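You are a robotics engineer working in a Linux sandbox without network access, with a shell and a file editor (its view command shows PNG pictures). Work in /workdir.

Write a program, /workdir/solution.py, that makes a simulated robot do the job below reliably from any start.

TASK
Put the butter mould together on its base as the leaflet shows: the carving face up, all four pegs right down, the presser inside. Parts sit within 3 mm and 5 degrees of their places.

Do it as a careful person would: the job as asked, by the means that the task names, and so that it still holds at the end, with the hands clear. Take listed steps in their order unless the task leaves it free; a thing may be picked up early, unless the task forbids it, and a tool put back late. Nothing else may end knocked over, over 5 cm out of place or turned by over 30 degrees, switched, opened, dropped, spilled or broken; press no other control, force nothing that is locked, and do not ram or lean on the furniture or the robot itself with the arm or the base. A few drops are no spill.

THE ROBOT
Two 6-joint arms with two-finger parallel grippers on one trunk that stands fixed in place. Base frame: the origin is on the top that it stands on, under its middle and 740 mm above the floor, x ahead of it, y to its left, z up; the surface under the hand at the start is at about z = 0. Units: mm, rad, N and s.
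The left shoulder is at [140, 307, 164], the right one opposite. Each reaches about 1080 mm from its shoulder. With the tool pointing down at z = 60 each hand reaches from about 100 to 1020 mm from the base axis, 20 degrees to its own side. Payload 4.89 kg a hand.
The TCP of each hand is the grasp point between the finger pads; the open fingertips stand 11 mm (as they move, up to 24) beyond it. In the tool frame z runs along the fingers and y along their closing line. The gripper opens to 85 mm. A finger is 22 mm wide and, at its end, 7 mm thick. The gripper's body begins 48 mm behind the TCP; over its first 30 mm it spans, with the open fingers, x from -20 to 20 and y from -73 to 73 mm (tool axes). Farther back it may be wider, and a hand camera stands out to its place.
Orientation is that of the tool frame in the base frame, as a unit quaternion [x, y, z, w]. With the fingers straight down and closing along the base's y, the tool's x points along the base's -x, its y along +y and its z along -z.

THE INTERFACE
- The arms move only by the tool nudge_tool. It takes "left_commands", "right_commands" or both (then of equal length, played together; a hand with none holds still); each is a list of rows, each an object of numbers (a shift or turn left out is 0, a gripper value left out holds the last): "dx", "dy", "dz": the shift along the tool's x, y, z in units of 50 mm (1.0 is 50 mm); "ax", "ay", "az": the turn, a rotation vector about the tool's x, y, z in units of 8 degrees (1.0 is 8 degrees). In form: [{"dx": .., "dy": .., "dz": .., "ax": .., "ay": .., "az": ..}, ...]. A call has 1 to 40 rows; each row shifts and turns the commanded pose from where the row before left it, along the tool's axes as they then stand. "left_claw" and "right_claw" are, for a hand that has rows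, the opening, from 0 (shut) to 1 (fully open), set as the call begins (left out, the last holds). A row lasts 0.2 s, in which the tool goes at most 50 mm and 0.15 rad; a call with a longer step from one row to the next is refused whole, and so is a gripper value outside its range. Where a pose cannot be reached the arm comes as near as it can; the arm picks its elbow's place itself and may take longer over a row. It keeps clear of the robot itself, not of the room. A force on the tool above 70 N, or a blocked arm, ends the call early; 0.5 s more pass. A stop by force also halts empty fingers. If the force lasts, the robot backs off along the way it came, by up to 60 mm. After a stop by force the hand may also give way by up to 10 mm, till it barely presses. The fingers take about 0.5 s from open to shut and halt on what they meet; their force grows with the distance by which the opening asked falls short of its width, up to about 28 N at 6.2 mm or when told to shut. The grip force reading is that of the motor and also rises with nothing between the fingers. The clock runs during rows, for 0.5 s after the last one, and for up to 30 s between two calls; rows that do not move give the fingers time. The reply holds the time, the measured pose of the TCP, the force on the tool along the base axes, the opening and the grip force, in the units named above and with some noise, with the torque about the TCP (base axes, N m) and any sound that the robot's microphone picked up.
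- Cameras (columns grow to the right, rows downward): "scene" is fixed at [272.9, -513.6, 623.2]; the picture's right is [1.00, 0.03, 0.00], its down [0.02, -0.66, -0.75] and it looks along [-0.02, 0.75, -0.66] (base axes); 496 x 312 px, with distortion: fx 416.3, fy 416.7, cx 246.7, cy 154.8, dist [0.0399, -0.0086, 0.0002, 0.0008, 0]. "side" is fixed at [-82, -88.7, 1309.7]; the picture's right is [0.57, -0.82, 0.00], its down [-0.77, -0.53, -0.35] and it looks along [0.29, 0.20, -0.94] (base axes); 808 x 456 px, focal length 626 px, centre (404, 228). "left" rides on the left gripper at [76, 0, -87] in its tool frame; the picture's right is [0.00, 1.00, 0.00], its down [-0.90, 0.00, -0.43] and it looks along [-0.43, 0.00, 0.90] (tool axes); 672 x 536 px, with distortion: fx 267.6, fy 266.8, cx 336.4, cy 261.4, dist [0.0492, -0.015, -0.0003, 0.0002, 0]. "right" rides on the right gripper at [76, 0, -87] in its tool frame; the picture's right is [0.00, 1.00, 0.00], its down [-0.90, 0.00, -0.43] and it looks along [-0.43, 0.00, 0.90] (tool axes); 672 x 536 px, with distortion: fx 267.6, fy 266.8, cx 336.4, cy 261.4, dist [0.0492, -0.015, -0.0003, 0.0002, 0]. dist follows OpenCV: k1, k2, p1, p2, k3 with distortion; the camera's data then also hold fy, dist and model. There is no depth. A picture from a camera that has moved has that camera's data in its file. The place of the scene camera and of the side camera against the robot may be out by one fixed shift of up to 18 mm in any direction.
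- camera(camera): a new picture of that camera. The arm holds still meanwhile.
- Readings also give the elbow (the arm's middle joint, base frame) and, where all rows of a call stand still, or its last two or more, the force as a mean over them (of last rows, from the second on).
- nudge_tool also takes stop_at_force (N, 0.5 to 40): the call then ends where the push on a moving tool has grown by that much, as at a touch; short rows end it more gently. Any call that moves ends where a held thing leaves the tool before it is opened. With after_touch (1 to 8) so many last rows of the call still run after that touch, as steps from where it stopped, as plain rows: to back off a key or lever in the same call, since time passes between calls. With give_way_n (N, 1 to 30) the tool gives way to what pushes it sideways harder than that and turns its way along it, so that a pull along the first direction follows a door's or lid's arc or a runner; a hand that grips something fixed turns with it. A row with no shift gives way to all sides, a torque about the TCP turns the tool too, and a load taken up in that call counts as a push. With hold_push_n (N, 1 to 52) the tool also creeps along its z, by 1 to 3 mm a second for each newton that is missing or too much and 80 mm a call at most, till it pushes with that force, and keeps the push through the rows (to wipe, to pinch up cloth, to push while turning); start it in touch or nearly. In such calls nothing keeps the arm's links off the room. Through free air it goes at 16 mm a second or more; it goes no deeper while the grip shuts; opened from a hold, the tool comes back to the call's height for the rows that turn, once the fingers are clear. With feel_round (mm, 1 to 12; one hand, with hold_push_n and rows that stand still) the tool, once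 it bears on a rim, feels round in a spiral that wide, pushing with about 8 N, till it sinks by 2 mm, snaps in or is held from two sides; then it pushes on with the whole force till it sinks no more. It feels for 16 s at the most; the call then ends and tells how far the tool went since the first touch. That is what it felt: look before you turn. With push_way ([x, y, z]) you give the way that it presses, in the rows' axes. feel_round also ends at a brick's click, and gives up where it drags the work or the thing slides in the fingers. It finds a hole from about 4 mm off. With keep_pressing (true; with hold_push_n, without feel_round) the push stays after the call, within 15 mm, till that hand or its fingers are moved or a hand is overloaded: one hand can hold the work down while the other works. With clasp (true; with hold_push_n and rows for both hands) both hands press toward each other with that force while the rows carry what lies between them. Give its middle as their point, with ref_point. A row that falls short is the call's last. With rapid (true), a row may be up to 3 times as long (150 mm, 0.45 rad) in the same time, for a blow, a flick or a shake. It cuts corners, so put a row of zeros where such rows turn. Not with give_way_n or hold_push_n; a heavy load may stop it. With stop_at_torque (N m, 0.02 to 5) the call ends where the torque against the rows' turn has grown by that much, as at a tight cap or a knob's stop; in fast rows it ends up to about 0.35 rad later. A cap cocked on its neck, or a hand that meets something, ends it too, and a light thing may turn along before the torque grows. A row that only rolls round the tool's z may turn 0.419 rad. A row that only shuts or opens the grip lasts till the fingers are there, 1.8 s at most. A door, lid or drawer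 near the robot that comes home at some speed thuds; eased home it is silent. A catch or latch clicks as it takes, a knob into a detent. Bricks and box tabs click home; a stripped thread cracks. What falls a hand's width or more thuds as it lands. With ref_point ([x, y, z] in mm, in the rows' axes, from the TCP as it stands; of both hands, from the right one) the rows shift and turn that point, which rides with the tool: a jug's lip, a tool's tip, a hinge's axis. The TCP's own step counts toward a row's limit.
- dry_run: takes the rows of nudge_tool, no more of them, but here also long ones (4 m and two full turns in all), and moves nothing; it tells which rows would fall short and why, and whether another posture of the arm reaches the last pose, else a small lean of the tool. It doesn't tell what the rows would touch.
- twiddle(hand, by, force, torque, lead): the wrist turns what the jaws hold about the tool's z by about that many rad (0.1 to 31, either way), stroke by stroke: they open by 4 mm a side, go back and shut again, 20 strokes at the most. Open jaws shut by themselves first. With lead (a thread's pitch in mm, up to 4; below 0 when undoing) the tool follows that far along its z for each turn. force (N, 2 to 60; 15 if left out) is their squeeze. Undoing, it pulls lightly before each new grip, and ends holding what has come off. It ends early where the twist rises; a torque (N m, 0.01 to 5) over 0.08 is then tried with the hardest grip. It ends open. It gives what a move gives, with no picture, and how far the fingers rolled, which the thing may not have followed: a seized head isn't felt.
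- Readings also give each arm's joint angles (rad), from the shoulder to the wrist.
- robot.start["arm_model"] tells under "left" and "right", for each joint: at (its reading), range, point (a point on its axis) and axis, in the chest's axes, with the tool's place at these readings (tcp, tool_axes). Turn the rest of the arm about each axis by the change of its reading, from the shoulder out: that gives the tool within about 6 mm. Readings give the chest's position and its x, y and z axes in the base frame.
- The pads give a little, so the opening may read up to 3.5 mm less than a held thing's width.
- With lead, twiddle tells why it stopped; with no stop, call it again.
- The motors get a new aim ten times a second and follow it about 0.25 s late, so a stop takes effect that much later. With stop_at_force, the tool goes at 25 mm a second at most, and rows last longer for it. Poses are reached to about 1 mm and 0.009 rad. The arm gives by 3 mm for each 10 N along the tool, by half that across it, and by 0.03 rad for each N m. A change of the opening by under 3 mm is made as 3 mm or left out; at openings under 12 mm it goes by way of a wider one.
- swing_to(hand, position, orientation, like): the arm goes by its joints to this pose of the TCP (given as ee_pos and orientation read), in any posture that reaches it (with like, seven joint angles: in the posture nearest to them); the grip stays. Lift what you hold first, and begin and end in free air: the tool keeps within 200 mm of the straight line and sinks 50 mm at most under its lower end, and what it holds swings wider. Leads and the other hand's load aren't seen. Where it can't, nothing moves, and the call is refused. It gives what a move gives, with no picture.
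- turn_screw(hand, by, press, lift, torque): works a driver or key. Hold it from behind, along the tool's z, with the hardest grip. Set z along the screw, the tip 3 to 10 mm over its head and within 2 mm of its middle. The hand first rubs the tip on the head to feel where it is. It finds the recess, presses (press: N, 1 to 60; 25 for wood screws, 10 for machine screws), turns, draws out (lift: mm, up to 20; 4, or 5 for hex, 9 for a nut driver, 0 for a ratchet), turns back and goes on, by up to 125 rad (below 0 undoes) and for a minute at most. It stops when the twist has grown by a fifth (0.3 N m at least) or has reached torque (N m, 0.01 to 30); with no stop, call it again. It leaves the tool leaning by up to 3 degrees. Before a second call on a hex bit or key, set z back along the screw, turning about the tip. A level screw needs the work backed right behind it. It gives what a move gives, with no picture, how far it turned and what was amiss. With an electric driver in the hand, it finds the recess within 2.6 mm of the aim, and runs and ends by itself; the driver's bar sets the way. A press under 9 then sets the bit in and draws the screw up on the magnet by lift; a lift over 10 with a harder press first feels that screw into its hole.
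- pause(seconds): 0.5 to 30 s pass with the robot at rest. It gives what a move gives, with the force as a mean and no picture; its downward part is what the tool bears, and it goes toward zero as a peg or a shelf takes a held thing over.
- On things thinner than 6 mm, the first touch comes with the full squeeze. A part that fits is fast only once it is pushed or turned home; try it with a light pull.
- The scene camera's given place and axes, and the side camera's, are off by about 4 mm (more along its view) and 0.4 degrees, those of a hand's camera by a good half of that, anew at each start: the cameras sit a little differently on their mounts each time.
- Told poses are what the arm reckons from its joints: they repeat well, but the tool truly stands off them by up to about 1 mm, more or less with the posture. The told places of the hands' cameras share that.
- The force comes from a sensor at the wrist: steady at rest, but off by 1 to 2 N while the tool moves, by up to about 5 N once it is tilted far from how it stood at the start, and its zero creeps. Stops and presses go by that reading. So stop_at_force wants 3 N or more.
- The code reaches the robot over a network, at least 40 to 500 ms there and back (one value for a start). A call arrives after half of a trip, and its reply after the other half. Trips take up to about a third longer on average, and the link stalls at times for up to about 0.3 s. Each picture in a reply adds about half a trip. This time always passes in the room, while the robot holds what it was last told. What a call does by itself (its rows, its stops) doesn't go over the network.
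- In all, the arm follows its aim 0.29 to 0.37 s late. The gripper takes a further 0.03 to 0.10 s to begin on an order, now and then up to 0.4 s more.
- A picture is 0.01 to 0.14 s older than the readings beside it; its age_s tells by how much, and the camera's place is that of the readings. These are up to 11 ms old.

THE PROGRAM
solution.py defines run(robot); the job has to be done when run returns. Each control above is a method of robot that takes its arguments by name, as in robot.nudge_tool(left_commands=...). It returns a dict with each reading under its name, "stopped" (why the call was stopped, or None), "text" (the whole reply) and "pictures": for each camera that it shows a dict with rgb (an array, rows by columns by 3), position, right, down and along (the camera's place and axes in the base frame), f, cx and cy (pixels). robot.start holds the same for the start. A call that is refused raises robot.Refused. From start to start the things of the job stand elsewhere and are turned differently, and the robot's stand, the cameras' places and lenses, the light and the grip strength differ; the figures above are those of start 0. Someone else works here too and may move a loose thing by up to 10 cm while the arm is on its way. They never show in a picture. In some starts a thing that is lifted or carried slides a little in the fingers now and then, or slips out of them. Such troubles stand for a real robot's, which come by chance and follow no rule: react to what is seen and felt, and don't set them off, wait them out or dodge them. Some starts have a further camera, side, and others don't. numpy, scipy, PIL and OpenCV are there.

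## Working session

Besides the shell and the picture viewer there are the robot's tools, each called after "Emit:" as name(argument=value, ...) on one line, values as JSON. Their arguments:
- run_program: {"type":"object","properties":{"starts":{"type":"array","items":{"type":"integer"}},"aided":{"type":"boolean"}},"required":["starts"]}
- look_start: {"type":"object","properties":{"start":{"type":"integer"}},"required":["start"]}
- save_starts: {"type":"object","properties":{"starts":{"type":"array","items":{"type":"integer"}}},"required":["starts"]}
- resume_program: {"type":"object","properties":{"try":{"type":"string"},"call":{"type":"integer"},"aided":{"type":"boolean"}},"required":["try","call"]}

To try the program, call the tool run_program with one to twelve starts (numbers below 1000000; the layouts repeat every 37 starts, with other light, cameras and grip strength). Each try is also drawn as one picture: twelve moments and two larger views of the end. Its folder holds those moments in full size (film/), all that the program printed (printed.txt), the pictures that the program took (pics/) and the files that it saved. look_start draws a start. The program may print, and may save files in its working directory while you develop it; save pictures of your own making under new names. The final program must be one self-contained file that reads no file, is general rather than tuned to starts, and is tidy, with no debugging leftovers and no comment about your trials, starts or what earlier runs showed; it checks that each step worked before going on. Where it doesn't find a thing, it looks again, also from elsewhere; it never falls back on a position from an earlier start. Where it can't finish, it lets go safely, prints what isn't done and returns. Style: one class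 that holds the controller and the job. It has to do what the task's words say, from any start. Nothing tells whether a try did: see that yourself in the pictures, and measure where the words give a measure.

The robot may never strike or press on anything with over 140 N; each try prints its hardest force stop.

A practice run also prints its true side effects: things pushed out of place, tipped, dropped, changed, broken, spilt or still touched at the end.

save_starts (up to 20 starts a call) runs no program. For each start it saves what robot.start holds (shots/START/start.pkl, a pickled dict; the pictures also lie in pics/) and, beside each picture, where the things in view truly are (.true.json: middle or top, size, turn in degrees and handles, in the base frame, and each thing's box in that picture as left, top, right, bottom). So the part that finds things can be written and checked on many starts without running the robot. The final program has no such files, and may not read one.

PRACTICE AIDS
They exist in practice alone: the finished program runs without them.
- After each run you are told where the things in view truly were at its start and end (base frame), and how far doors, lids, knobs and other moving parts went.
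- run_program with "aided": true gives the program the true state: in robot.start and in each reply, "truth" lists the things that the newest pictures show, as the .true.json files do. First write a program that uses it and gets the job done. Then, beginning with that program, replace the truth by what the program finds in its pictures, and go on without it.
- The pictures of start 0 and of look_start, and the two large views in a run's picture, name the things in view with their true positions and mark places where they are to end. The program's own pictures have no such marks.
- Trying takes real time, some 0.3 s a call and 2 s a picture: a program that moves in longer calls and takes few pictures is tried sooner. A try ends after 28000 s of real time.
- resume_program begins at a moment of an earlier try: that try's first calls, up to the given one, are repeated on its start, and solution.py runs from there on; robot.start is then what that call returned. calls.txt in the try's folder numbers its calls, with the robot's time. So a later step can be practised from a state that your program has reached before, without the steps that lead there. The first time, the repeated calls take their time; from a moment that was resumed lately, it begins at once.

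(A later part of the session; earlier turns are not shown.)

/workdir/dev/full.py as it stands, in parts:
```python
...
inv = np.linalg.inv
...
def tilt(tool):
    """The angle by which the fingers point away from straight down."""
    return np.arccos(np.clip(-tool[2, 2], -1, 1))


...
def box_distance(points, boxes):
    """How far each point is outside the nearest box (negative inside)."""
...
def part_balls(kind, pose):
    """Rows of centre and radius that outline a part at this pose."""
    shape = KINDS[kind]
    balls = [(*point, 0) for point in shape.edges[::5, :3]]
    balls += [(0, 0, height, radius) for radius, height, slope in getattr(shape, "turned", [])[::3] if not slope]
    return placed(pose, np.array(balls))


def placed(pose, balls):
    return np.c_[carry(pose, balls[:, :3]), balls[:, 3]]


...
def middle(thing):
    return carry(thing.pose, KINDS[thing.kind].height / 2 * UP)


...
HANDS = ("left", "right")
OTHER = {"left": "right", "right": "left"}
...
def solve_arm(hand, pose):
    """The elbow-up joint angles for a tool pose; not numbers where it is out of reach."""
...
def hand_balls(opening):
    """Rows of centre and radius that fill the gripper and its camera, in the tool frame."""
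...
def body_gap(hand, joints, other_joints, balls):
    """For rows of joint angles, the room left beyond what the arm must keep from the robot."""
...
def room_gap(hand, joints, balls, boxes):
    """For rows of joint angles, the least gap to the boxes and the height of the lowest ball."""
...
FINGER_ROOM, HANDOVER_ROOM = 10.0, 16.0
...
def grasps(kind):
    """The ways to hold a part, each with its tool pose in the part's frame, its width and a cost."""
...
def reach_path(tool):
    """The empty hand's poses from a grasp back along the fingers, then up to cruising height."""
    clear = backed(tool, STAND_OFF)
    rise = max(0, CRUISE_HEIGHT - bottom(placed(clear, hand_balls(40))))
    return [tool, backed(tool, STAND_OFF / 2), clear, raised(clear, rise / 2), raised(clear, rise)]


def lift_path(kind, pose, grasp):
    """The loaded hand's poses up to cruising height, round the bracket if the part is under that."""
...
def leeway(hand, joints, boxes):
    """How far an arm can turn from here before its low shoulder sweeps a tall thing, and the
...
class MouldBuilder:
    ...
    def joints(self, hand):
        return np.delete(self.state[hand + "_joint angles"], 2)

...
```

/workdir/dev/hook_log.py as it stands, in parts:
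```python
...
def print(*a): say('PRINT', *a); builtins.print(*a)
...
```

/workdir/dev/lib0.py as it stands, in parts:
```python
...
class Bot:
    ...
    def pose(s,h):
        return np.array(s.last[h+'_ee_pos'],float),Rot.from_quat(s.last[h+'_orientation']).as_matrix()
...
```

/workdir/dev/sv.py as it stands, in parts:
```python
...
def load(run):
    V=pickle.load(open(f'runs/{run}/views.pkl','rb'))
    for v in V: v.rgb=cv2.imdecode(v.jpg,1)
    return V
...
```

View /workdir/runs/039_start112/film.png

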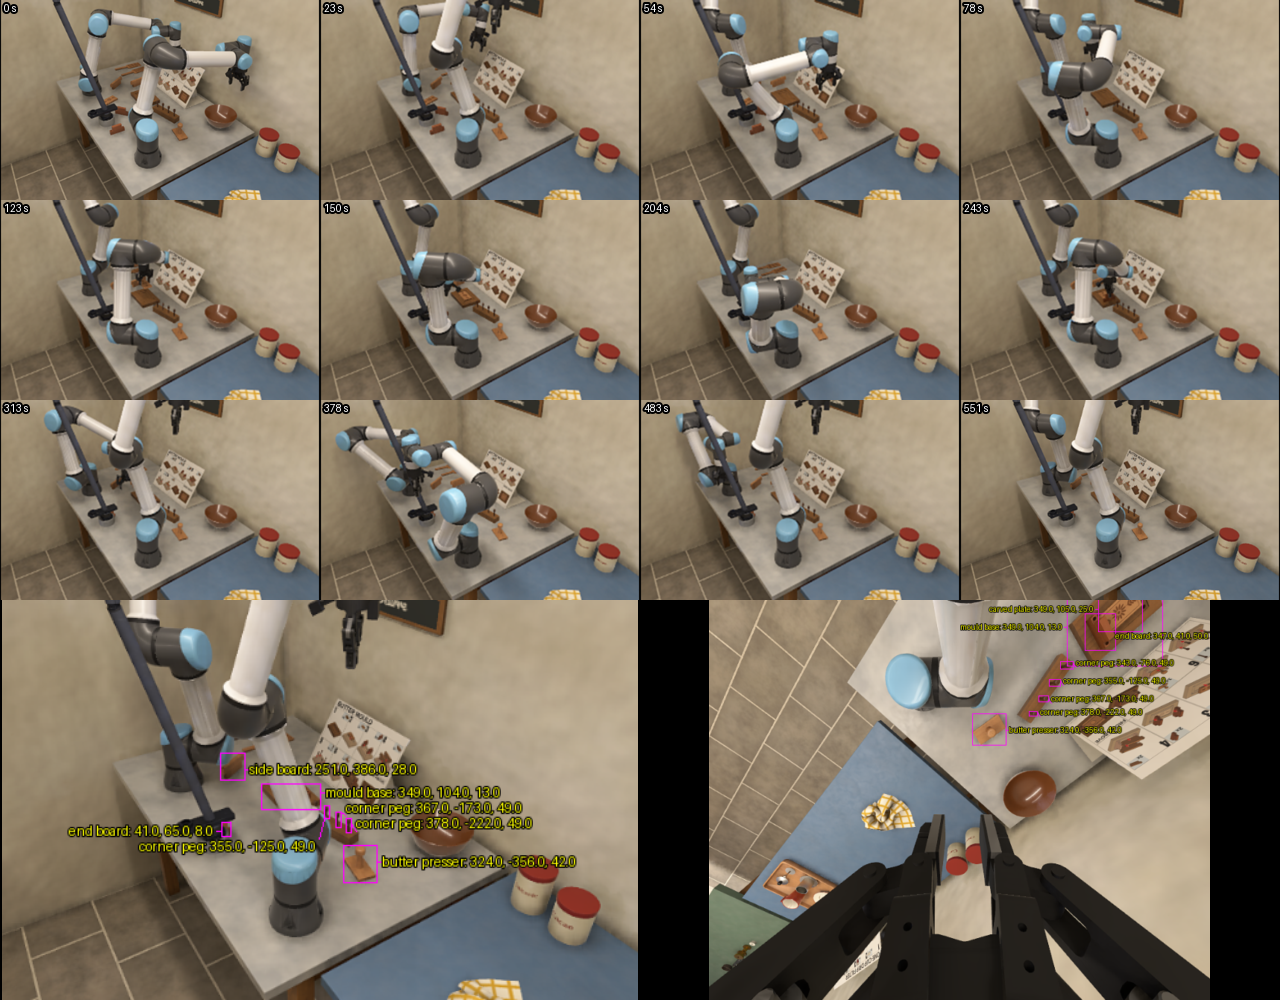

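```bash
cd /workdir && python dev/sv.py 039_start112 22 23 24 25 26 27 -n; cat > dev/t56.py <<'E'
import sys; sys.path[:0]=['.','dev']
from full import *
import pickle, collections
np.set_printoptions(suppress=True,precision=1,linewidth=200)
S=pickle.load(open('runs/039_start112/stocks.pkl','rb')); V=pickle.load(open('runs/039_start112/views.pkl','rb'))
s=S[-1]; m=MouldBuilder.__new__(MouldBuilder); m.things=s.things; m.leaflet=s.leaflet; m.load={h:None for h in HANDS}; m.wall=800
m.joints=lambda h: V[-1].joints[h]
part=[t for t in s.things if t.kind=='end board' and t.seat is None][0]; print(middle(part), part.pose)
room=m.room(part); c=collections.Counter()
for g in grasps(part.kind):
    T=part.pose@g.tool
    if tilt(T)>np.radians(75): continue
    balls = placed(T, hand_balls(g.width + FINGER_ROOM))
    d=(box_distance(balls[:, :3], room.boxes) - balls[:, 3]).min()
    if d<0.5: c['boxes']+=1; continue
    for h in HANDS:
        J=np.array([solve_arm(h,t) for t in reach_path(T)+lift_path(part.kind,part.pose,g)[1:]])
        b=np.vstack([hand_balls(g.width + FINGER_ROOM), hand_balls(g.width)[:3]])
        gap=room_gap(h,J,b,room.boxes)[0]; b=np.vstack([b, part_balls(part.kind, inv(g.tool))])
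        body=max((body_gap(h,J,p,b) for p in room.leeway[OTHER[h]].parks),key=lambda x:x.min())
        if not np.isnan(J).any() and gap.min()>-10 and body.min()>-25: print(h,g.width,g.cost,'tilt %.0f'%np.degrees(tilt(T)),'gap',gap[:5],gap.min(),'body',body)
print(c)
E
python dev/t56.py
```

```text
[41.6 64.   8.8] [[-0.8 -0.   0.6 25.4]
 [ 0.6 -0.   0.8 41.8]
 [ 0.   1.   0.   8.8]
 [ 0.   0.   0.   1. ]]
right 59 19.5 tilt 45 gap [ 0.1 12.8 25.6 40.  46.3] 0.05071814407719444 body [-6.2  6.5 19.5 22.1 22.1 -6.2 18.2 22.6 31.7 31.7 31.7]
right 59 27.0 tilt 45 gap [ 2.2 14.9 27.7 42.  48. ] 2.177116274122586 body [-6.2  6.5 19.5 21.8 21.8 -6.2 18.2 22.5 31.3 31.3 31.3]
right 59 34.5 tilt 45 gap [ 4.3 17.1 29.8 44.  49.8] 4.303514404168027 body [-6.2  6.5 19.5 21.5 21.5 -6.2 18.2 22.5 31.  31.  31. ]
right 59 12.0 tilt 30 gap [-0.8 14.8 30.4 29.9 36.6] -0.811837930242902 body [-6.2  2.8 12.8 33.6 26.3 -6.2 18.2 22.7 31.2 24.4 17.8]
right 59 19.5 tilt 30 gap [ 1.8 17.4 33.  31.3 37.7] 1.789825145835625 body [-6.2  2.8 12.8 32.7 24.9 -6.2 18.2 22.5 29.3 22.6 16.1]
right 59 27.0 tilt 30 gap [ 4.4 20.  35.6 32.7 38.9] 4.3914882219138605 body [-6.2  2.8 12.8 31.9 23.5 -6.2 18.2 22.5 27.2 20.5 13.9]
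right 59 34.5 tilt 30 gap [ 7.  22.6 38.2 34.2 40.1] 6.993151297992213 body [-6.2  2.8 12.8 31.1 22.1 -6.2 18.2 22.5 25.1 18.4 11.8]
left 59 12.0 tilt 15 gap [ 0.9 18.3 21.8 20.9 28.1] 0.8712140527847758 body [-6.2 -1.6  5.1 28.  38.4 -6.2  6.3 21.8 33.9 50.  53. ]
right 59 12.0 tilt 15 gap [ 0.9 18.3 21.8 20.9 28.1] 0.8712140527848291 body [-6.2 -1.6  5.1 28.  38.4 -6.2 18.2 22.5 33.9 50.  53. ]
left 59 19.5 tilt 15 gap [ 3.8 21.2 22.5 21.6 28.7] 3.7708430357128577 body [-6.2 -1.6  5.1 27.  38.1 -6.2  7.6 22.5 33.9 50.  53. ]
right 59 19.5 tilt 15 gap [ 3.8 21.2 22.5 21.6 28.7] 3.770843035712886 body [-6.2 -1.6  5.1 27.  38.1 -6.2 18.2 22.5 33.9 50.  53. ]
left 59 27.0 tilt 15 gap [ 6.7 21.3 23.3 22.3 29.2] 6.670472018640879 body [-6.2 -1.6  5.1 26.  37.7 -6.2  9.  22.5 33.9 50.  53. ]
right 59 27.0 tilt 15 gap [ 6.7 21.3 23.3 22.3 29.2] 6.670472018640908 body [-6.2 -1.6  5.1 26.  37.7 -6.2 18.2 22.5 33.9 50.  53. ]
left 59 34.5 tilt 15 gap [ 9.6 21.1 24.1 23.  29.8] 9.570101001569014 body [-6.2 -1.6  5.1 25.  37.4 -6.2 10.3 22.5 33.9 50.  53. ]
right 59 34.5 tilt 15 gap [ 9.6 21.1 24.1 23.  29.8] 9.570101001569071 body [-6.2 -1.6  5.1 25.  37.4 -6.2 18.2 22.5 33.9 50.  52.6]
left 59 19.5 tilt 15 gap [ 3.3 21.  22.5 21.6 28.8] 3.3111075488972794 body [-6.2 -1.6  5.1 14.7 21.1 -6.2  7.6 22.5 28.  31.  34.1]
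right 59 19.5 tilt 15 gap [ 3.3 21.  22.5 21.6 28.8] 3.3111075488973363 body [-6.2 -1.6  5.1 14.7 21.1 -6.2 18.2 22.5 28.  31.  34.1]
left 59 27.0 tilt 15 gap [ 6.3 21.3 23.3 22.3 29.4] 6.256038166284359 body [-6.2 -1.6  5.1 15.6 21.8 -6.2  9.  22.5 29.1 32.1 35.2]
right 59 27.0 tilt 15 gap [ 6.3 21.3 23.3 22.3 29.4] 6.256038166284355 body [-6.2 -1.6  5.1 15.6 21.8 -6.2 18.2 22.5 29.1 32.1 35.2]
left 59 34.5 tilt 15 gap [ 9.2 21.1 24.1 23.  29.9] 9.204611485078168 body [-6.2 -1.6  5.1 16.6 22.6 -6.2 10.3 22.5 30.2 33.3 36.3]
right 59 34.5 tilt 15 gap [ 9.2 21.1 24.1 23.  29.9] 9.204611485078104 body [-6.2 -1.6  5.1 16.6 22.6 -6.2 18.2 22.5 30.2 33.3 36.3]
right 59 12.0 tilt 30 gap [-0.7 14.9 30.5 29.9 37.4] -0.7477384639735511 body [-6.2  2.8 12.8 33.6 26.3 -6.2 18.2 22.7 31.2 24.4 17.8]
right 59 19.5 tilt 30 gap [ 1.9 17.5 33.1 31.3 38.6] 1.8539246121047697 body [-6.2  2.8 12.8 32.7 24.9 -6.2 18.2 22.5 29.3 22.6 16.1]
right 59 27.0 tilt 30 gap [ 4.5 20.1 35.7 32.7 39.8] 4.455587688183073 body [-6.2  2.8 12.8 31.9 23.5 -6.2 18.2 22.5 27.2 20.5 13.9]
right 59 34.5 tilt 30 gap [ 7.1 22.7 38.3 34.2 41. ] 7.057250764261099 body [-6.2  2.8 12.8 31.1 22.1 -6.2 18.2 22.5 25.1 18.4 11.8]
right 59 19.5 tilt 45 gap [ 0.1 12.9 25.6 40.4 47.5] 0.11481761034640314 body [-6.2  6.5 19.5 37.2 54.4 -6.2 18.2 22.6 34.1 50.3 53.1]
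right 59 27.0 tilt 45 gap [ 2.2 15.  27.8 42.5 49.3] 2.241215740391855 body [-6.2  6.5 19.5 36.6 54.2 -6.2 18.2 22.5 33.9 50.  53. ]
right 59 34.5 tilt 45 gap [ 4.4 17.1 29.9 44.6 51.1] 4.3676138704371965 body [-6.2  6.5 19.5 35.9 53.9 -6.2 18.2 22.5 33.9 50.  53. ]
right 59 27.0 tilt 60 gap [ 0.2  9.3 18.3 50.7 57.2] 0.2423614303559205 body [-6.2  9.4 24.9 39.6 39.8 -6.2 18.2 22.6 34.  41.1 35.1]
right 59 34.5 tilt 60 gap [ 1.7 10.8 19.8 53.3 59.5] 1.748584095844656 body [-6.2  9.4 24.9 39.2 37.9 -6.2 18.2 22.5 33.9 38.8 32.8]
left 55 31.5 tilt 45 gap [ 0.1 12.9 15.1 10.  23.7] 0.11374914008224835 body [-23.3 -16.8  -6.    6.    3.7 -19.   -4.5  -2.2   3.5  12.6  17.7]
right 55 31.5 tilt 45 gap [ 0.1 12.9 15.1 10.  23.7] 0.11374914008207426 body [-23.3 -16.8  -6.    5.1   3.7 -19.    8.3  16.5  19.1  18.2  17.7]
left 55 39.0 tilt 45 gap [ 2.2 13.7 15.  11.5 24.7] 2.2371226237299737 body [-22.7 -15.1  -5.8   7.4   5.1 -17.5  -4.6  -2.    4.   13.3  19. ]
right 55 39.0 tilt 45 gap [ 2.2 13.7 15.  11.5 24.7] 2.2371226237299773 body [-22.7 -15.1  -5.8   4.3   5.1 -17.5   9.8  15.9  19.2  19.6  19. ]
left 55 46.5 tilt 45 gap [ 4.4 14.4 15.  13.  25.8] 4.360496107377678 body [-21.9 -13.3  -5.8   8.9   6.6 -15.9  -4.7  -1.7   4.7  14.3  20.4]
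right 55 46.5 tilt 45 gap [ 4.4 14.4 15.  13.  25.8] 4.360496107377671 body [-21.9 -13.3  -5.8   3.5   6.6 -15.9  11.3  15.2  18.5  21.1  20.4]
left 55 31.5 tilt 45 gap [-0.  12.7 15.1 10.  23.7] -0.03486709315861347 body [-23.3 -16.8  -6.    6.    3.7 -19.   -4.5  -2.2   3.5  12.6  17.7]
right 55 31.5 tilt 45 gap [-0.  12.7 15.1 10.  23.7] -0.03486709315861347 body [-23.3 -16.8  -6.    5.1   3.7 -19.    8.3  16.5  19.1  18.2  17.7]
left 55 39.0 tilt 45 gap [ 2.1 13.7 15.  11.5 24.7] 2.0885063904890373 body [-22.7 -15.1  -5.8   7.4   5.1 -17.5  -4.6  -2.    4.   13.3  19. ]
right 55 39.0 tilt 45 gap [ 2.1 13.7 15.  11.5 24.7] 2.0885063904890693 body [-22.7 -15.1  -5.8   4.3   5.1 -17.5   9.8  15.9  19.2  19.6  19. ]
left 55 46.5 tilt 45 gap [ 4.2 14.4 15.  13.  25.8] 4.21187987413672 body [-21.9 -13.3  -5.8   8.9   6.6 -15.9  -4.7  -1.7   4.7  14.3  20.4]
right 55 46.5 tilt 45 gap [ 4.2 14.4 15.  13.  25.8] 4.211879874136756 body [-21.9 -13.3  -5.8   3.5   6.6 -15.9  11.3  15.2  18.5  21.1  20.4]
right 55 39.0 tilt 60 gap [ 0.1  9.1 18.1 19.1 26.9] 0.09122140684435465 body [-21.8 -18.9 -24.2 -18.7 -12.8 -18.1  -7.   -4.4  -1.6   1.2   4.1]
left 55 35.5 tilt 45 gap [ 0.1 12.9 25.2 21.5 33.8] 0.1331732207700007 body [-14.6  -6.3  -5.8  18.   18.5 -10.5  -5.4  -2.4   4.1  14.   26.3]
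right 55 35.5 tilt 45 gap [ 0.1 12.9 25.2 21.5 33.8] 0.13317322076990834 body [-14.6  -6.3  -9.5  -3.4   3.1 -10.5   4.9   8.   11.1  14.4  17.7]
left 55 43.0 tilt 45 gap [ 2.3 15.  25.4 22.9 34.8] 2.256546704417577 body [-13.3  -6.3  -5.8  17.3  20.3  -8.8  -5.2  -1.9   4.9  14.9  27.3]
right 55 43.0 tilt 45 gap [ 2.3 15.  25.4 22.9 34.8] 2.2565467044174383 body [-13.3  -6.6 -10.1  -4.2   2.2  -8.8   4.3   7.3  10.5  13.7  16.9]
left 55 50.5 tilt 45 gap [ 4.4 17.1 25.8 24.4 35.9] 4.379920188065242 body [-11.7  -6.3  -5.8  16.5  22.   -7.   -5.   -1.4   5.9  16.2  28.9]
right 55 50.5 tilt 45 gap [ 4.4 17.1 25.8 24.4 35.9] 4.379920188065078 body [-11.7  -7.2 -10.7  -4.9   1.2  -7.    3.7   6.7   9.8  13.   16.3]
left 55 28.0 tilt 30 gap [-0.7 10.4 11.1 12.8 28.1] -0.7289091858769865 body [-17.3  -9.9  -4.6  12.3   9.5 -13.6   0.6  10.   22.1  25.1  24.1]
right 55 28.0 tilt 30 gap [-0.7 10.4 11.1 12.8 28.1] -0.7289091858769616 body [-17.3  -9.9  -4.6  -4.1  -8.4 -15.9  13.   10.9   9.    7.4   6.1]
left 55 35.5 tilt 30 gap [ 1.9 11.3 11.3 14.2 28.7] 1.8706151422227641 body [-16.5  -8.6  -4.6  13.4  10.7 -11.8   1.3  10.9  23.   26.1  25.1]
right 55 35.5 tilt 30 gap [ 1.9 11.3 11.3 14.2 28.7] 1.8706151422229027 body [-16.5  -8.8  -4.6  -3.1  -7.2 -14.9  14.   11.9  10.    8.5   7.2]
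left 55 43.0 tilt 30 gap [ 4.5 12.2 11.7 15.6 29.4] 4.470139470322678 body [-15.5  -7.2  -4.6  14.6  11.8 -10.2   2.   11.9  24.4  27.1  26.1]
right 55 43.0 tilt 30 gap [ 4.5 12.2 11.7 15.6 29.4] 4.470139470322508 body [-15.5  -7.8  -4.6  -2.1  -5.9 -13.9  15.   12.9  11.    9.4   8.1]
left 55 50.5 tilt 30 gap [ 7.1 12.6 12.3 17.1 30. ] 5.7321816539620585 body [-14.3  -6.1  -4.6  15.7  13.   -8.5   2.8  13.1  25.7  28.2  27.1]
right 55 50.5 tilt 30 gap [ 7.1 12.6 12.3 17.1 30. ] 5.732181653962073 body [-14.3  -6.8  -4.6  -1.1  -4.7 -12.9  16.   13.9  12.   10.4   9.1]
left 55 28.0 tilt 30 gap [-0.9 10.4 11.1 12.8 28.1] -0.877525419117898 body [-17.3  -9.9  -4.6  12.3   9.5 -13.6   0.6  10.   22.1  25.1  24.1]
right 55 28.0 tilt 30 gap [-0.9 10.4 11.1 12.8 28.1] -0.8775254191177844 body [-17.3  -9.9  -4.6  -4.1  -8.4 -15.9  13.   10.9   9.    7.4   6.1]
left 55 35.5 tilt 30 gap [ 1.7 11.3 11.3 14.2 28.7] 1.7219989089819485 body [-16.5  -8.6  -4.6  13.4  10.7 -11.8   1.3  10.9  23.   26.1  25.1]
right 55 35.5 tilt 30 gap [ 1.7 11.3 11.3 14.2 28.7] 1.721998908982119 body [-16.5  -8.8  -4.6  -3.1  -7.2 -14.9  14.   11.9  10.    8.5   7.2]
left 55 43.0 tilt 30 gap [ 4.3 12.2 11.7 15.6 29.4] 4.3215232370817205 body [-15.5  -7.2  -4.6  14.6  11.8 -10.2   2.   11.9  24.4  27.1  26.1]
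right 55 43.0 tilt 30 gap [ 4.3 12.2 11.7 15.6 29.4] 4.321523237081763 body [-15.5  -7.8  -4.6  -2.1  -5.9 -13.9  15.   12.9  11.    9.4   8.1]
left 55 50.5 tilt 30 gap [ 6.9 12.6 12.3 17.1 30. ] 5.732181653961938 body [-14.3  -6.1  -4.6  15.7  13.   -8.5   2.8  13.1  25.7  28.2  27.1]
right 55 50.5 tilt 30 gap [ 6.9 12.6 12.3 17.1 30. ] 5.732181653962012 body [-14.3  -6.8  -4.6  -1.1  -4.7 -12.9  16.   13.9  12.   10.4   9.1]
left 55 35.5 tilt 45 gap [-0.  12.7 25.2 21.5 33.8] -0.015443012470882422 body [-14.6  -6.3  -5.8  18.   18.5 -10.5  -5.4  -2.4   4.1  14.   26.3]
right 55 35.5 tilt 45 gap [-0.  12.7 25.2 21.5 33.8] -0.015443012471006767 body [-14.6  -6.3  -9.5  -3.4   3.1 -10.5   4.9   8.   11.1  14.4  17.7]
left 55 43.0 tilt 45 gap [ 2.1 14.8 25.4 22.9 34.8] 2.1079304711767506 body [-13.3  -6.3  -5.8  17.3  20.3  -8.8  -5.2  -1.9   4.9  14.9  27.3]
right 55 43.0 tilt 45 gap [ 2.1 14.8 25.4 22.9 34.8] 2.107930471176715 body [-13.3  -6.6 -10.1  -4.2   2.2  -8.8   4.3   7.3  10.5  13.7  16.9]
left 55 50.5 tilt 45 gap [ 4.2 17.  25.8 24.4 35.9] 4.231303954824455 body [-11.7  -6.3  -5.8  16.5  22.   -7.   -5.   -1.4   5.9  16.2  28.9]
right 55 50.5 tilt 45 gap [ 4.2 17.  25.8 24.4 35.9] 4.231303954824163 body [-11.7  -7.2 -10.7  -4.9   1.2  -7.    3.7   6.7   9.8  13.   16.3]
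Counter({'boxes': 231})
```

View /workdir/a.jpg

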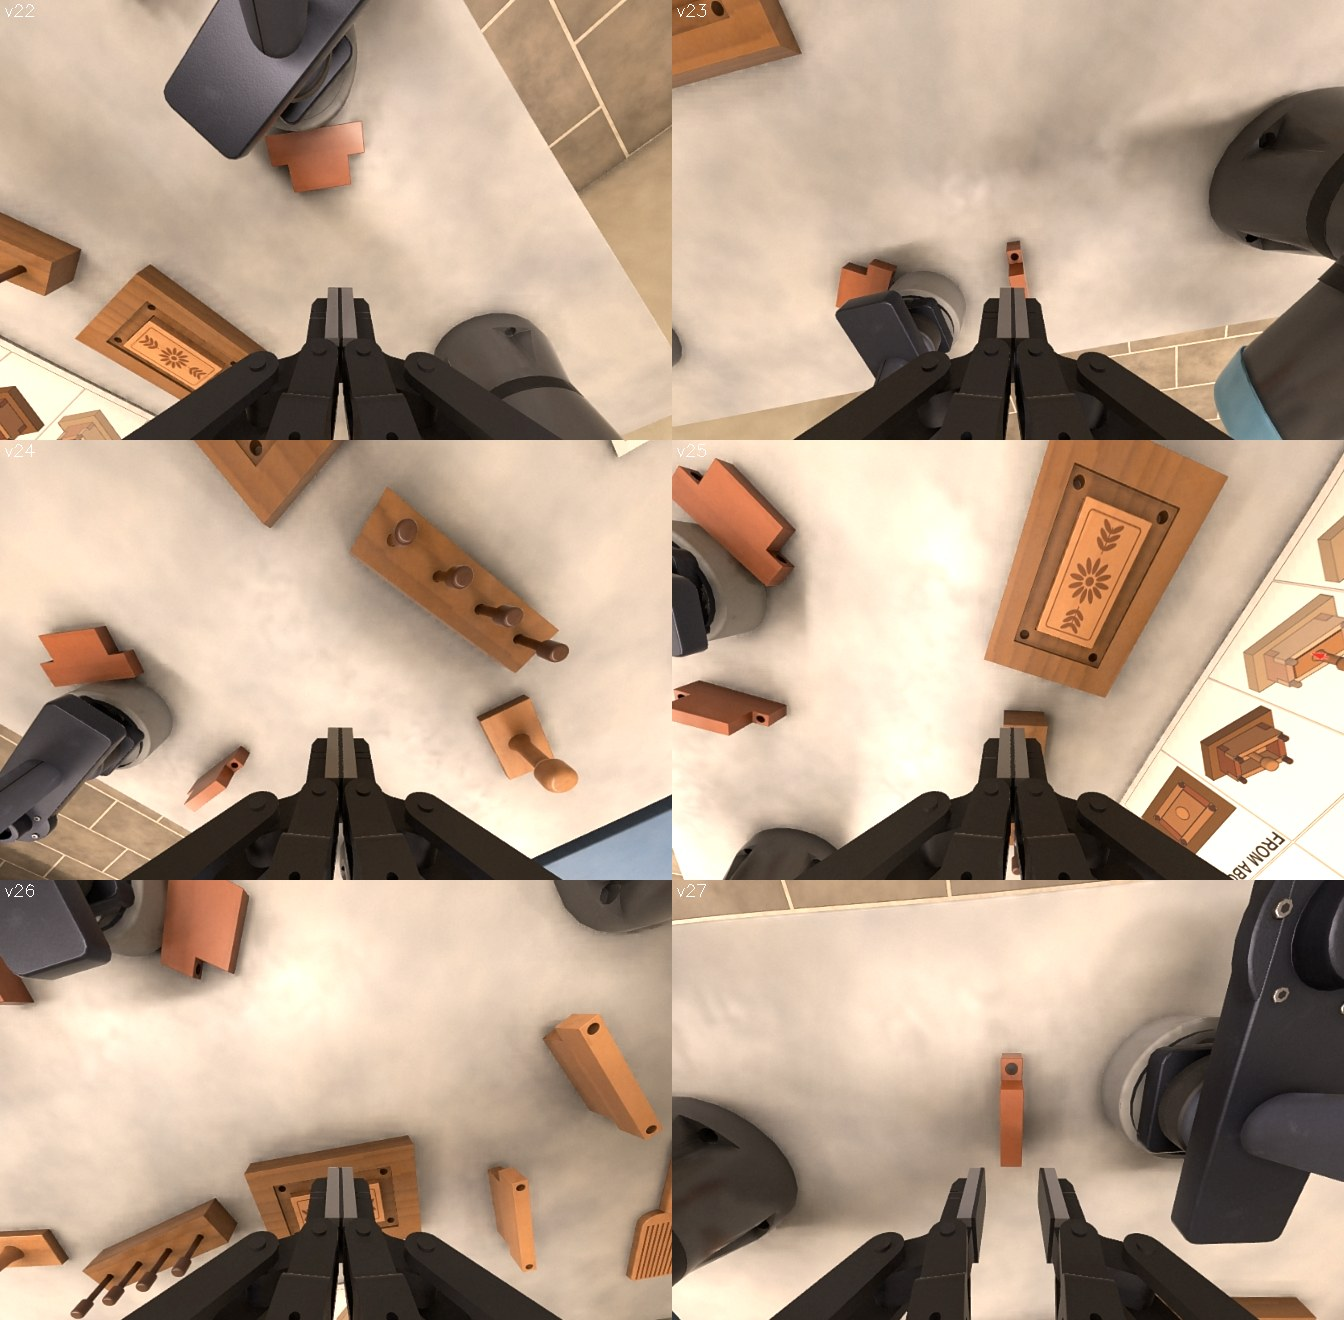

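```bash
cd /workdir && wc -l src/* && cat src/e_zgrasps.py && cat src/c_arms.py
```

```text
   89 src/a_geometry.py
  214 src/b_parts.py
  208 src/c_arms.py
  223 src/d_vision.py
  212 src/e_search.py
  154 src/e_zgrasps.py
  214 src/f_motion.py
  254 src/g_seeing.py
  299 src/h_job.py
 1867 total


# ---------------------------------------------------------------------------------------------
# Choosing grasps

CRUISE_HEIGHT = 120.0
FINGER_ROOM, HANDOVER_ROOM = 10.0, 16.0
STAND_OFF, HANDOVER_STAND_OFF = 36.0, 140.0
STEEPEST = np.radians(55)
HAND_GAP = 8.0


@functools.cache
def grasps(kind):
    """The ways to hold a part, each with its tool pose in the part's frame, its width and a cost."""
    shape, found = KINDS[kind], []
    for rank, faces in enumerate(shape.pinches):
        balls = hand_balls(faces.width)
        for slide, closing, pitch, depth in itertools.product(
                faces.slides, faces.closing, np.radians(np.arange(-180, 180, 15)), faces.depths):
            tool = backed(flat_pose(slide, 0, faces.height) @ closing @ tool_down(0, 0, 0, 0, pitch),
                          tip_reach(faces.width) - depth)
            if (box_distance(carry(tool, balls[:, :3]), shape.boxes) - balls[:, 3]).min() > -0.5:
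                cost = 12 * rank + abs(slide) / 5 + 2.5 * (6 - depth)
                # The hand's camera has to see both ends of a part to tell how it lies in the fingers.
                ends = carry(inv(tool), grid(np.ptp(shape.edges[:, 0]) / 2 * np.array(SIGNS), [0], [faces.height]))
                cost += 5 * (ends[:, 0].min() < -65) + 8 * (ends[:, 0].min() < -75 or ends[:, 0].max() > 100)
                found.append(Record(tool=tool, width=faces.width, cost=cost))
    return found


def reach_path(tool):
    """The empty hand's poses from a grasp back along the fingers, then up to cruising height."""
    clear = backed(tool, STAND_OFF)
    rise = max(0, CRUISE_HEIGHT - bottom(placed(clear, hand_balls(40))))
    return [tool, backed(tool, STAND_OFF / 2), clear, raised(clear, rise / 2), raised(clear, rise)]


def lift_path(kind, pose, grasp):
    """The loaded hand's poses up to cruising height, round the bracket if the part is under that."""
    balls = np.vstack([part_balls(kind, pose), placed(pose @ grasp.tool, hand_balls(grasp.width))])
    shadow = carry(pose, KINDS[kind].edges[:, :3]) * [1, 1, 0] + BRACKET[0][2, 3] * UP
    shifts = sorted(grid((0, 15, 30, 45), (0, 15, -15, 30, -30, 45, -45), [0]), key=norm)
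    shift = next((shift for shift in shifts if box_distance(shadow + shift, [BRACKET]).min() > 6), shifts[0])
    tool, heights = pose @ grasp.tool, np.linspace(20, max(20, CRUISE_HEIGHT - bottom(balls)), 5)
    return [tool, raised(tool, 20)] + [flat_pose(*shift[:2], height) @ tool for height in heights]


def leeway(hand, joints, boxes):
    """How far an arm can turn from here before its low shoulder sweeps a tall thing, and the
    postures within that range in which it can wait out of the way."""
    postures = joints + grid(np.linspace(-6, 6, 401), *5 * [[0]])
    gaps = box_distance(arm_body(hand, postures * [1, 0, 1, 1, 1, 1])[1][:, UPPER_LINK, 0], boxes)
    blocked = postures[gaps < min(LINK_RADII[UPPER_LINK] + TRAVEL_GAP, gaps[200] - 0.1), 0]
    low, high = blocked[blocked < joints[0]].max(initial=-6), blocked[blocked > joints[0]].min(initial=6)
    roomy = room_gap(hand, PARKS, hand_balls(FULL_OPENING), boxes)[0] > TRAVEL_GAP
    return Record(joints=joints, low=low, high=high, parks=PARKS[roomy & (low < PARKS[:, 0]) & (PARKS[:, 0] < high)])


def tightness(hand, tools, grasp, kind, room):
    """A cost for how tight these tool poses are with the other arm parked; infinite if they can't be had."""
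    joints = np.array([solve_arm(hand, tool) for tool in tools])
    if not room.leeway[hand].low < joints[:, 0].min() <= joints[:, 0].max() < room.leeway[hand].high:
        return np.inf
    balls = np.vstack([hand_balls(grasp.width + FINGER_ROOM), hand_balls(grasp.width)[:3]])
    gap = room_gap(hand, joints, balls, room.boxes)[0].min()
    if gap < 0.5:
        return np.inf
    balls = np.vstack([balls, part_balls(kind, inv(grasp.tool))])
    body = -np.inf
    for park in room.leeway[OTHER[hand]].parks:
        body = max(body, body_gap(hand, joints, park, balls).min())
        if body > 20:
            break
    return np.inf if body < 0 else max(0, 5 - gap) * 2 + max(0, 20 - body) / 2


def awkwardness(hand, kind, pose, grasp, room):
    """The cost of taking or leaving a part at this pose with this grasp."""
    balls = placed(pose @ grasp.tool, hand_balls(grasp.width + FINGER_ROOM))
    if (box_distance(balls[:, :3], room.boxes) - balls[:, 3]).min() < 0.5:
        return np.inf
    return tightness(hand, reach_path(pose @ grasp.tool) + lift_path(kind, pose, grasp)[1:], grasp, kind, room)


def effort(start, goal):
    return np.abs(goal - start) @ JOINT_LEVER / 1500


def best_leave(hand, kind, grasp, start, targets, room, limit=np.inf):
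    """The cheapest pose, of those that look like one of the targets, at which to leave a held part."""
    poses = [target @ turn for target in targets for turn in alike(kind) if tilt(target @ grasp.tool) < STEEPEST]
    costs = [20 * tilt(pose @ grasp.tool) + effort(start, solve_arm(hand, pose @ grasp.tool)) for pose in poses]
    best = None
    for index in np.argsort(costs)[:16]:
        if costs[index] + 1 < limit:
            cost = costs[index] + awkwardness(hand, kind, poses[index], grasp, room)
            if cost < limit:
                best, limit = Record(cost=cost, pose=poses[index]), cost
    return best


def best_take(kind, pose, room, sequel):
    """The cheapest hand and grasp for taking a part at this pose, or None.

    sequel(hand, grasp, joints at the grasp, highest cost) plans what is to be done with it then."""
    options = [(grasp.cost + 20 * tilt(pose @ grasp.tool), grasp) for grasp in grasps(kind)
               if tilt(pose @ grasp.tool) < STEEPEST]
    best, limit = None, np.inf
    for (cost, grasp), hand in itertools.product(sorted(options, key=lambda option: option[0]), HANDS):
        if cost + 5 > limit:
            break
        start = solve_arm(hand, pose @ grasp.tool)
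        cost += effort(room.leeway[hand].joints, start) + awkwardness(hand, kind, pose, grasp, room)
        rest = sequel(hand, grasp, start, limit - cost) if cost < limit else None
        if rest:
            best, limit = Record(hand=hand, grasp=grasp), cost + rest.cost
    return best


def meeting(giver, kind, held, grasp, spots, room):
    """A pose of a part at which both hands, leaning toward each other, can hold it; or None."""
    taker = OTHER[giver]
    up, across = -(held.tool + grasp.tool)[:3, 2], (grasp.tool - held.tool)[:3, 2] * MIRROR[taker][1]
    turn = Rotation.align_vectors([UP, (0, 1, 0)], [up, across])[0].as_rotvec()
    for spot, yaw in itertools.product(spots, np.radians((0, 30, -30, 60, -60, 90, -90))):
        pose = flat_pose(*spot, CRUISE_HEIGHT + 15, yaw) @ resting(kind, turn)
        near, far = ([solve_arm(hand, backed(pose @ hold.tool, distance))
                      for hand, hold in ((giver, held), (taker, grasp))] for distance in (0, HANDOVER_STAND_OFF))
        if np.isnan([near, far]).any():
            continue
        arms = [arm_body(hand, joints)[1][:, :HAND_LINKS[1]] for hand, joints in zip((giver, taker), near)]
        radii = LINK_RADII[:HAND_LINKS[1]]
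        if capsule_gap(arms[0], radii, arms[1][0], radii) > 40 and all(
                body_gap(hand, far[i], near[1 - i], hand_balls(hold.width)) > 0
                and tightness(hand, [pose @ hold.tool], hold, kind, room) < 8
                for i, (hand, hold) in enumerate(((giver, held), (taker, grasp)))):
            return pose
    return None


def best_handover(giver, kind, held, spots, room, limit=np.inf):
    """The most upright grasp with which the other hand can take a held part over, and where; or None."""
    own = placed(held.tool, hand_balls(held.width + HANDOVER_ROOM))
    steepest = max(tilt(held.tool) - 0.5, 0.8)
    options = [(grasp.cost + 40 * tilt(grasp.tool), grasp) for grasp in grasps(kind)
               if tilt(grasp.tool) < steepest and -0.3 < held.tool[:3, 2] @ grasp.tool[:3, 2] < 0.55]
    for cost, grasp in sorted((option for option in options if option[0] < limit), key=lambda option: option[0]):
        other = placed(grasp.tool, hand_balls(grasp.width + HANDOVER_ROOM))
        if (norm(own[:, None, :3] - other[:, :3], axis=2) - own[:, 3:] - other[:, 3]).min() > HAND_GAP:
            pose = meeting(giver, kind, held, grasp, spots, room)
            if pose is not None:
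                return Record(cost=cost, grasp=grasp, pose=pose)
    return None

# ---------------------------------------------------------------------------------------------
# The arms: kinematics and a body of capsules. The left arm is the mirror image of the right.

HANDS = ("left", "right")
OTHER = {"left": "right", "right": "left"}
MIRROR = {"left": np.array([1.0, -1.0, 1.0]), "right": np.ones(3)}
SHOULDER = np.array([60.0, -420.0, 164.0])
UPPER_ARM, FOREARM, SIDE_STEP, WRIST_STEP, TOOL_LENGTH = 425.0, 392.0, 134.0, 100.0, 242.0
JOINT_LOW = np.array([-2.9, -1.5, 0.3, -1.0, 0.5, -3.0])
JOINT_HIGH = np.array([2.9, 1.9, 2.8, 3.6, 2.6, 3.0])
JOINT_LEVER = np.array([800.0, 800.0, 550.0, 350.0, 300.0, 130.0])
FULL_OPENING = 85.0

LINK_RADII = np.array([60, 60, 50, 55, 38, 40, 40, 40, 38, 20, 20, 15, 12.0])
GUARD_RADII = LINK_RADII + [20, 20, 22, 44, 20, 20, 20, 20, 20, 20, 20, 20, 20]
COLUMN, SHOULDER_LINK, UPPER_LINK, FORE_LINK, WRIST_LINKS, HAND_LINKS = 0, 1, 2, 4, (5, 6, 7), range(8, 13)
HAND_CAPSULES = np.array([[(0, 0, -140), (0, 0, -85)], [(80, -5, -98), (80, 5, -98)],
                          [(0, -55, -60), (0, 55, -60)], [(0, -58, -25), (0, 58, -25)],
                          [(0, -45, 5), (0, 45, 5)]], float)
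MAST = np.array([[(0, 0, 100), (-190, 0, 1000)], [(0, 0, 0), (0, 0, 20)], [(-85, 0, 100), (45, 0, 100)]], float)
MAST_RADII = np.array([17.0, 50.0, 30.0])
BRACKET = box((-114, 76), 31, (88, 113))
OWN_PAIRS = np.array(
    [(a, b, 45) for a in WRIST_LINKS for b in (COLUMN, SHOULDER_LINK, UPPER_LINK)]
    + [(a, b, 35) for a in HAND_LINKS for b in (COLUMN, SHOULDER_LINK, UPPER_LINK)]
    + [(a, FORE_LINK, 15) for a in HAND_LINKS])
PARKS = grid((-0.8, -1.57, 0.0, -2.2, -2.8, 0.8, 1.6, 2.4), [-0.3], [0.65], [0.35], [np.pi / 2], [0])
TRAVEL_GAP = 15.0


def arm_body(hand, joints):
    """The tool poses and the links' end points for rows of six joint angles."""
    turn, lift, bend, wrist, swing, roll = np.atleast_2d(joints).T[:, :, None]
    out = np.hstack([np.cos(turn), np.sin(turn), 0 * turn])
    side = np.cross(UP, out)
    upper = np.sin(lift) * out + np.cos(lift) * UP
    fore = np.sin(lift + bend) * out + np.cos(lift + bend) * UP
    step = np.cos(lift + bend - wrist) * out - np.sin(lift + bend - wrist) * UP
    z = np.cos(swing) * side + np.sin(swing) * np.cross(side, step)
    x = -np.cos(roll) * step - np.sin(roll) * np.cross(z, step)
    foot = SHOULDER + 0 * out
    elbow = foot + UPPER_ARM * upper
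    first = elbow + FOREARM * fore
    second = first + SIDE_STEP * side
    third = second + WRIST_STEP * step
    links = np.array([
        (foot - 160 * UP, foot + 20 * UP), (foot + 38 * side, foot + 158 * side),
        (foot + 138 * side - 40 * upper, foot + 138 * side + 400 * upper), (elbow + 27 * side, elbow + 147 * side),
        (elbow + 7 * side + 10 * fore, first + 7 * side), (first - 13 * side, first + 127 * side),
        (second - 10 * step, second + 110 * step), (third - 20 * z, third + 100 * z)])
    mirror = MIRROR[hand]
    tools = np.tile(np.eye(4), (len(x), 1, 1))
    tools[:, :3] = np.stack([x * mirror, np.cross(z * mirror, x * mirror), z * mirror,
                             (third + TOOL_LENGTH * z) * mirror], axis=2)
    hand_links = ride(tools, HAND_CAPSULES.reshape(-1, 3)).reshape(len(x), -1, 2, 3)
    return tools, np.concatenate([links.transpose(2, 0, 1, 3) * mirror, hand_links], axis=1)


def ride(tools, points):
    """Points of the tool frame in the base frame, for each of many tool poses."""
    return points @ tools[:, :3, :3].transpose(0, 2, 1) + tools[:, None, :3, 3]


def solve_arm(hand, pose):
    """The elbow-up joint angles for a tool pose; not numbers where it is out of reach."""
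    x, z, place = (pose[:3, i] * MIRROR[hand] for i in (0, 2, 3))
    wrist = place - TOOL_LENGTH * z - SHOULDER
    reach = norm(wrist[:2])
    if reach < SIDE_STEP + 15:
        return np.full(6, np.nan)
    turn = np.arctan2(wrist[1], wrist[0]) - np.arcsin(SIDE_STEP / reach)
    turn = (turn + np.pi) % (2 * np.pi) - np.pi
    out = np.array([np.cos(turn), np.sin(turn), 0])
    side = np.cross(UP, out)
    step = np.cross(z, side)
    step /= max(norm(step), 1e-9)
    ahead, above = (wrist - WRIST_STEP * step) @ np.c_[out, UP]
    cosine = (ahead ** 2 + above ** 2 - UPPER_ARM ** 2 - FOREARM ** 2) / (2 * UPPER_ARM * FOREARM)
    if abs(cosine) > 1:
        return np.full(6, np.nan)
    bend = np.arccos(cosine)
    lift = np.arctan2(ahead, above) - np.arctan2(FOREARM * np.sin(bend), UPPER_ARM + FOREARM * cosine)
    return np.array([turn, lift, bend, lift + bend - np.arctan2(-step[2], step @ out),
                     np.arccos(z @ side), np.arctan2(np.cross(x, step) @ z, -x @ step)])


def segment_distance(first, second):
    """The distances between line segments, each given by its two end points."""
    u, v = first[..., 1, :] - first[..., 0, :], second[..., 1, :] - second[..., 0, :]
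    w = first[..., 0, :] - second[..., 0, :]
    uu, uv, vv, uw, vw = ((a * b).sum(-1) for a, b in ((u, u), (u, v), (v, v), (u, w), (v, w)))
    s = np.clip((uv * vw - vv * uw) / np.maximum(uu * vv - uv * uv, 1e-6), 0, 1)
    t = np.clip((uv * s + vw) / np.maximum(vv, 1e-6), 0, 1)
    s = np.clip((uv * t - uw) / np.maximum(uu, 1e-6), 0, 1)
    return norm(w + s[..., None] * u - t[..., None] * v, axis=-1)


def capsule_gap(first, first_radii, second, second_radii):
    """For each of many sets of capsules, the least gap to one fixed set."""
    distances = segment_distance(first[:, :, None], second[None, None])
    return (distances - first_radii[:, None] - second_radii).min((1, 2))


def tip_reach(opening):
    """How far the fingertips stand beyond the TCP."""
    return np.sqrt(57.5 ** 2 - (opening / 2 - 5.5) ** 2) - 33


def hand_balls(opening):
    """Rows of centre and radius that fill the gripper and its camera, in the tool frame."""
    tip, face = tip_reach(opening), opening / 2
    finger = np.vstack([
        grid((-8, 0, 8), [face + 3.5], [tip - 3.5], [3.5]),
        grid((-5, 5), [face + 6.5], tip - np.array([12, 22, 32]), [6.5]),
        grid((-6, 6), [face + 18], [tip - 46], [14]),
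        grid((-5, 5), (32, 52), (-58, -80), [16])])
    body = [(0, 0, -70, 24), (0, 0, -110, 40), (76, 0, -98, 24), (50, 0, -105, 22), (-38, 0, -100, 20)]
    return np.vstack([finger, finger * [1, -1, 1, 1], body])


def body_gap(hand, joints, other_joints, balls):
    """For rows of joint angles, the room left beyond what the arm must keep from the robot."""
    joints = np.atleast_2d(joints)
    tools, links = arm_body(hand, joints)
    other = arm_body(OTHER[hand], other_joints)[1][0]
    a, b, keep = OWN_PAIRS.T
    own = (segment_distance(links[:, a], links[:, b]) - LINK_RADII[a] - LINK_RADII[b] - keep).min(1)
    centres = np.repeat(ride(tools, balls[:, :3])[:, :, None], 2, axis=2)
    near = [COLUMN, SHOULDER_LINK, UPPER_LINK]
    carried = segment_distance(centres[:, :, None], links[:, None, near]) - LINK_RADII[near] - balls[:, 3:]
    lift, bend, wrist = joints[:, 1:4].T
    ahead = UPPER_ARM * np.sin(lift) + FOREARM * np.sin(lift + bend) + WRIST_STEP * np.cos(lift + bend - wrist)
    return np.min([
        own, carried.min((1, 2)) - 5, ahead - 65,
        capsule_gap(links[:, 1:], GUARD_RADII[1:], other, GUARD_RADII),
        capsule_gap(links[:, 1:], LINK_RADII[1:], MAST[:1], MAST_RADII[:1]) - 15,
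        capsule_gap(centres, balls[:, 3], np.vstack([MAST[:2], other]), np.r_[MAST_RADII[:2], LINK_RADII]) - 5,
        500 * np.minimum(joints - JOINT_LOW, JOINT_HIGH - joints).min(1)], axis=0)


def room_gap(hand, joints, balls, boxes):
    """For rows of joint angles, the least gap to the boxes and the height of the lowest ball."""
    tools, links = arm_body(hand, joints)
    arm = slice(SHOULDER_LINK, HAND_LINKS[0])
    shares = np.linspace(0, 1, 8)[:, None]
    spine = links[:, arm, :1] * (1 - shares) + links[:, arm, 1:] * shares
    centres = ride(tools, balls[:, :3])
    arm_gap = (box_distance(spine, boxes).min(2) - LINK_RADII[arm]).min(1)
    hand_gap = (box_distance(centres, boxes) - balls[:, 3]).min(1)
    return np.minimum(arm_gap, hand_gap), (centres[..., 2] - balls[:, 3]).min(1)


def joint_line(start, goal, step=25.0):
    count = int(np.abs(goal - start) @ JOINT_LEVER / step) + 2
    return np.linspace(start, goal, count)


def find_way(start, goal, spare):
    """Joint waypoints from start to goal along which spare(joints) stays positive, or None.

    An end that is tight already may be left or reached by a way that gets no tighter."""
    ends = np.array([start, goal])
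    slack = np.minimum(spare(ends) - 1, 0)

    def is_open(a, b):
        joints = joint_line(a, b)
        away = np.abs(joints[:, None] - ends) @ JOINT_LEVER
        return np.all(spare(joints) >= (slack * (away < 300)).min(1))

    if is_open(start, goal):
        return [start, goal]
    random = np.random.default_rng(0)
    vias = start + random.uniform(-0.2, 1.2, (300, 1)) * (goal - start)
    vias[:, 0] += random.normal(0, 0.3, len(vias))
    vias[:, 1:3] += random.normal(-0.15, 0.35, (len(vias), 2))
    vias[:, 3], vias[:, 4] = vias[:, 1] + vias[:, 2], np.pi / 2
    nodes = np.vstack([ends, vias[spare(vias) > 10][:60]])
    lengths = np.abs(nodes[:, None] - nodes) @ JOINT_LEVER + 150
    checked = set()
    for _ in range(150):
        distance, before = dijkstra(lengths, indices=0, return_predecessors=True)
        if np.isinf(distance[1]):
            break
        chain = [1]
        while chain[0]:
            chain.insert(0, before[chain[0]])
        for a, b in zip(chain, chain[1:]):
            if (a, b) not in checked and not is_open(nodes[a], nodes[b]):
                lengths[a, b] = lengths[b, a] = np.inf
                break
            checked.add((a, b))
        else:
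            return list(nodes[chain])
    return None


def rows_along(start, poses):
    """The rows of nudge_tool that lead from one tool pose through the others.
    They are rounded to steps that the robot can play, and each makes up for the rounding of the last."""
    rows = []
    for pose in poses:
        step = inv(start) @ pose
        shift, turn = np.round(step[:3, 3], 1), np.round(turn_of(step), 3)
        start = start @ make_pose(shift, turn)
        values = np.r_[shift / 50, np.degrees(turn) / 8]
        rows.append(dict(zip(("dx", "dy", "dz", "ax", "ay", "az"), map(float, values))))
    return rows
```

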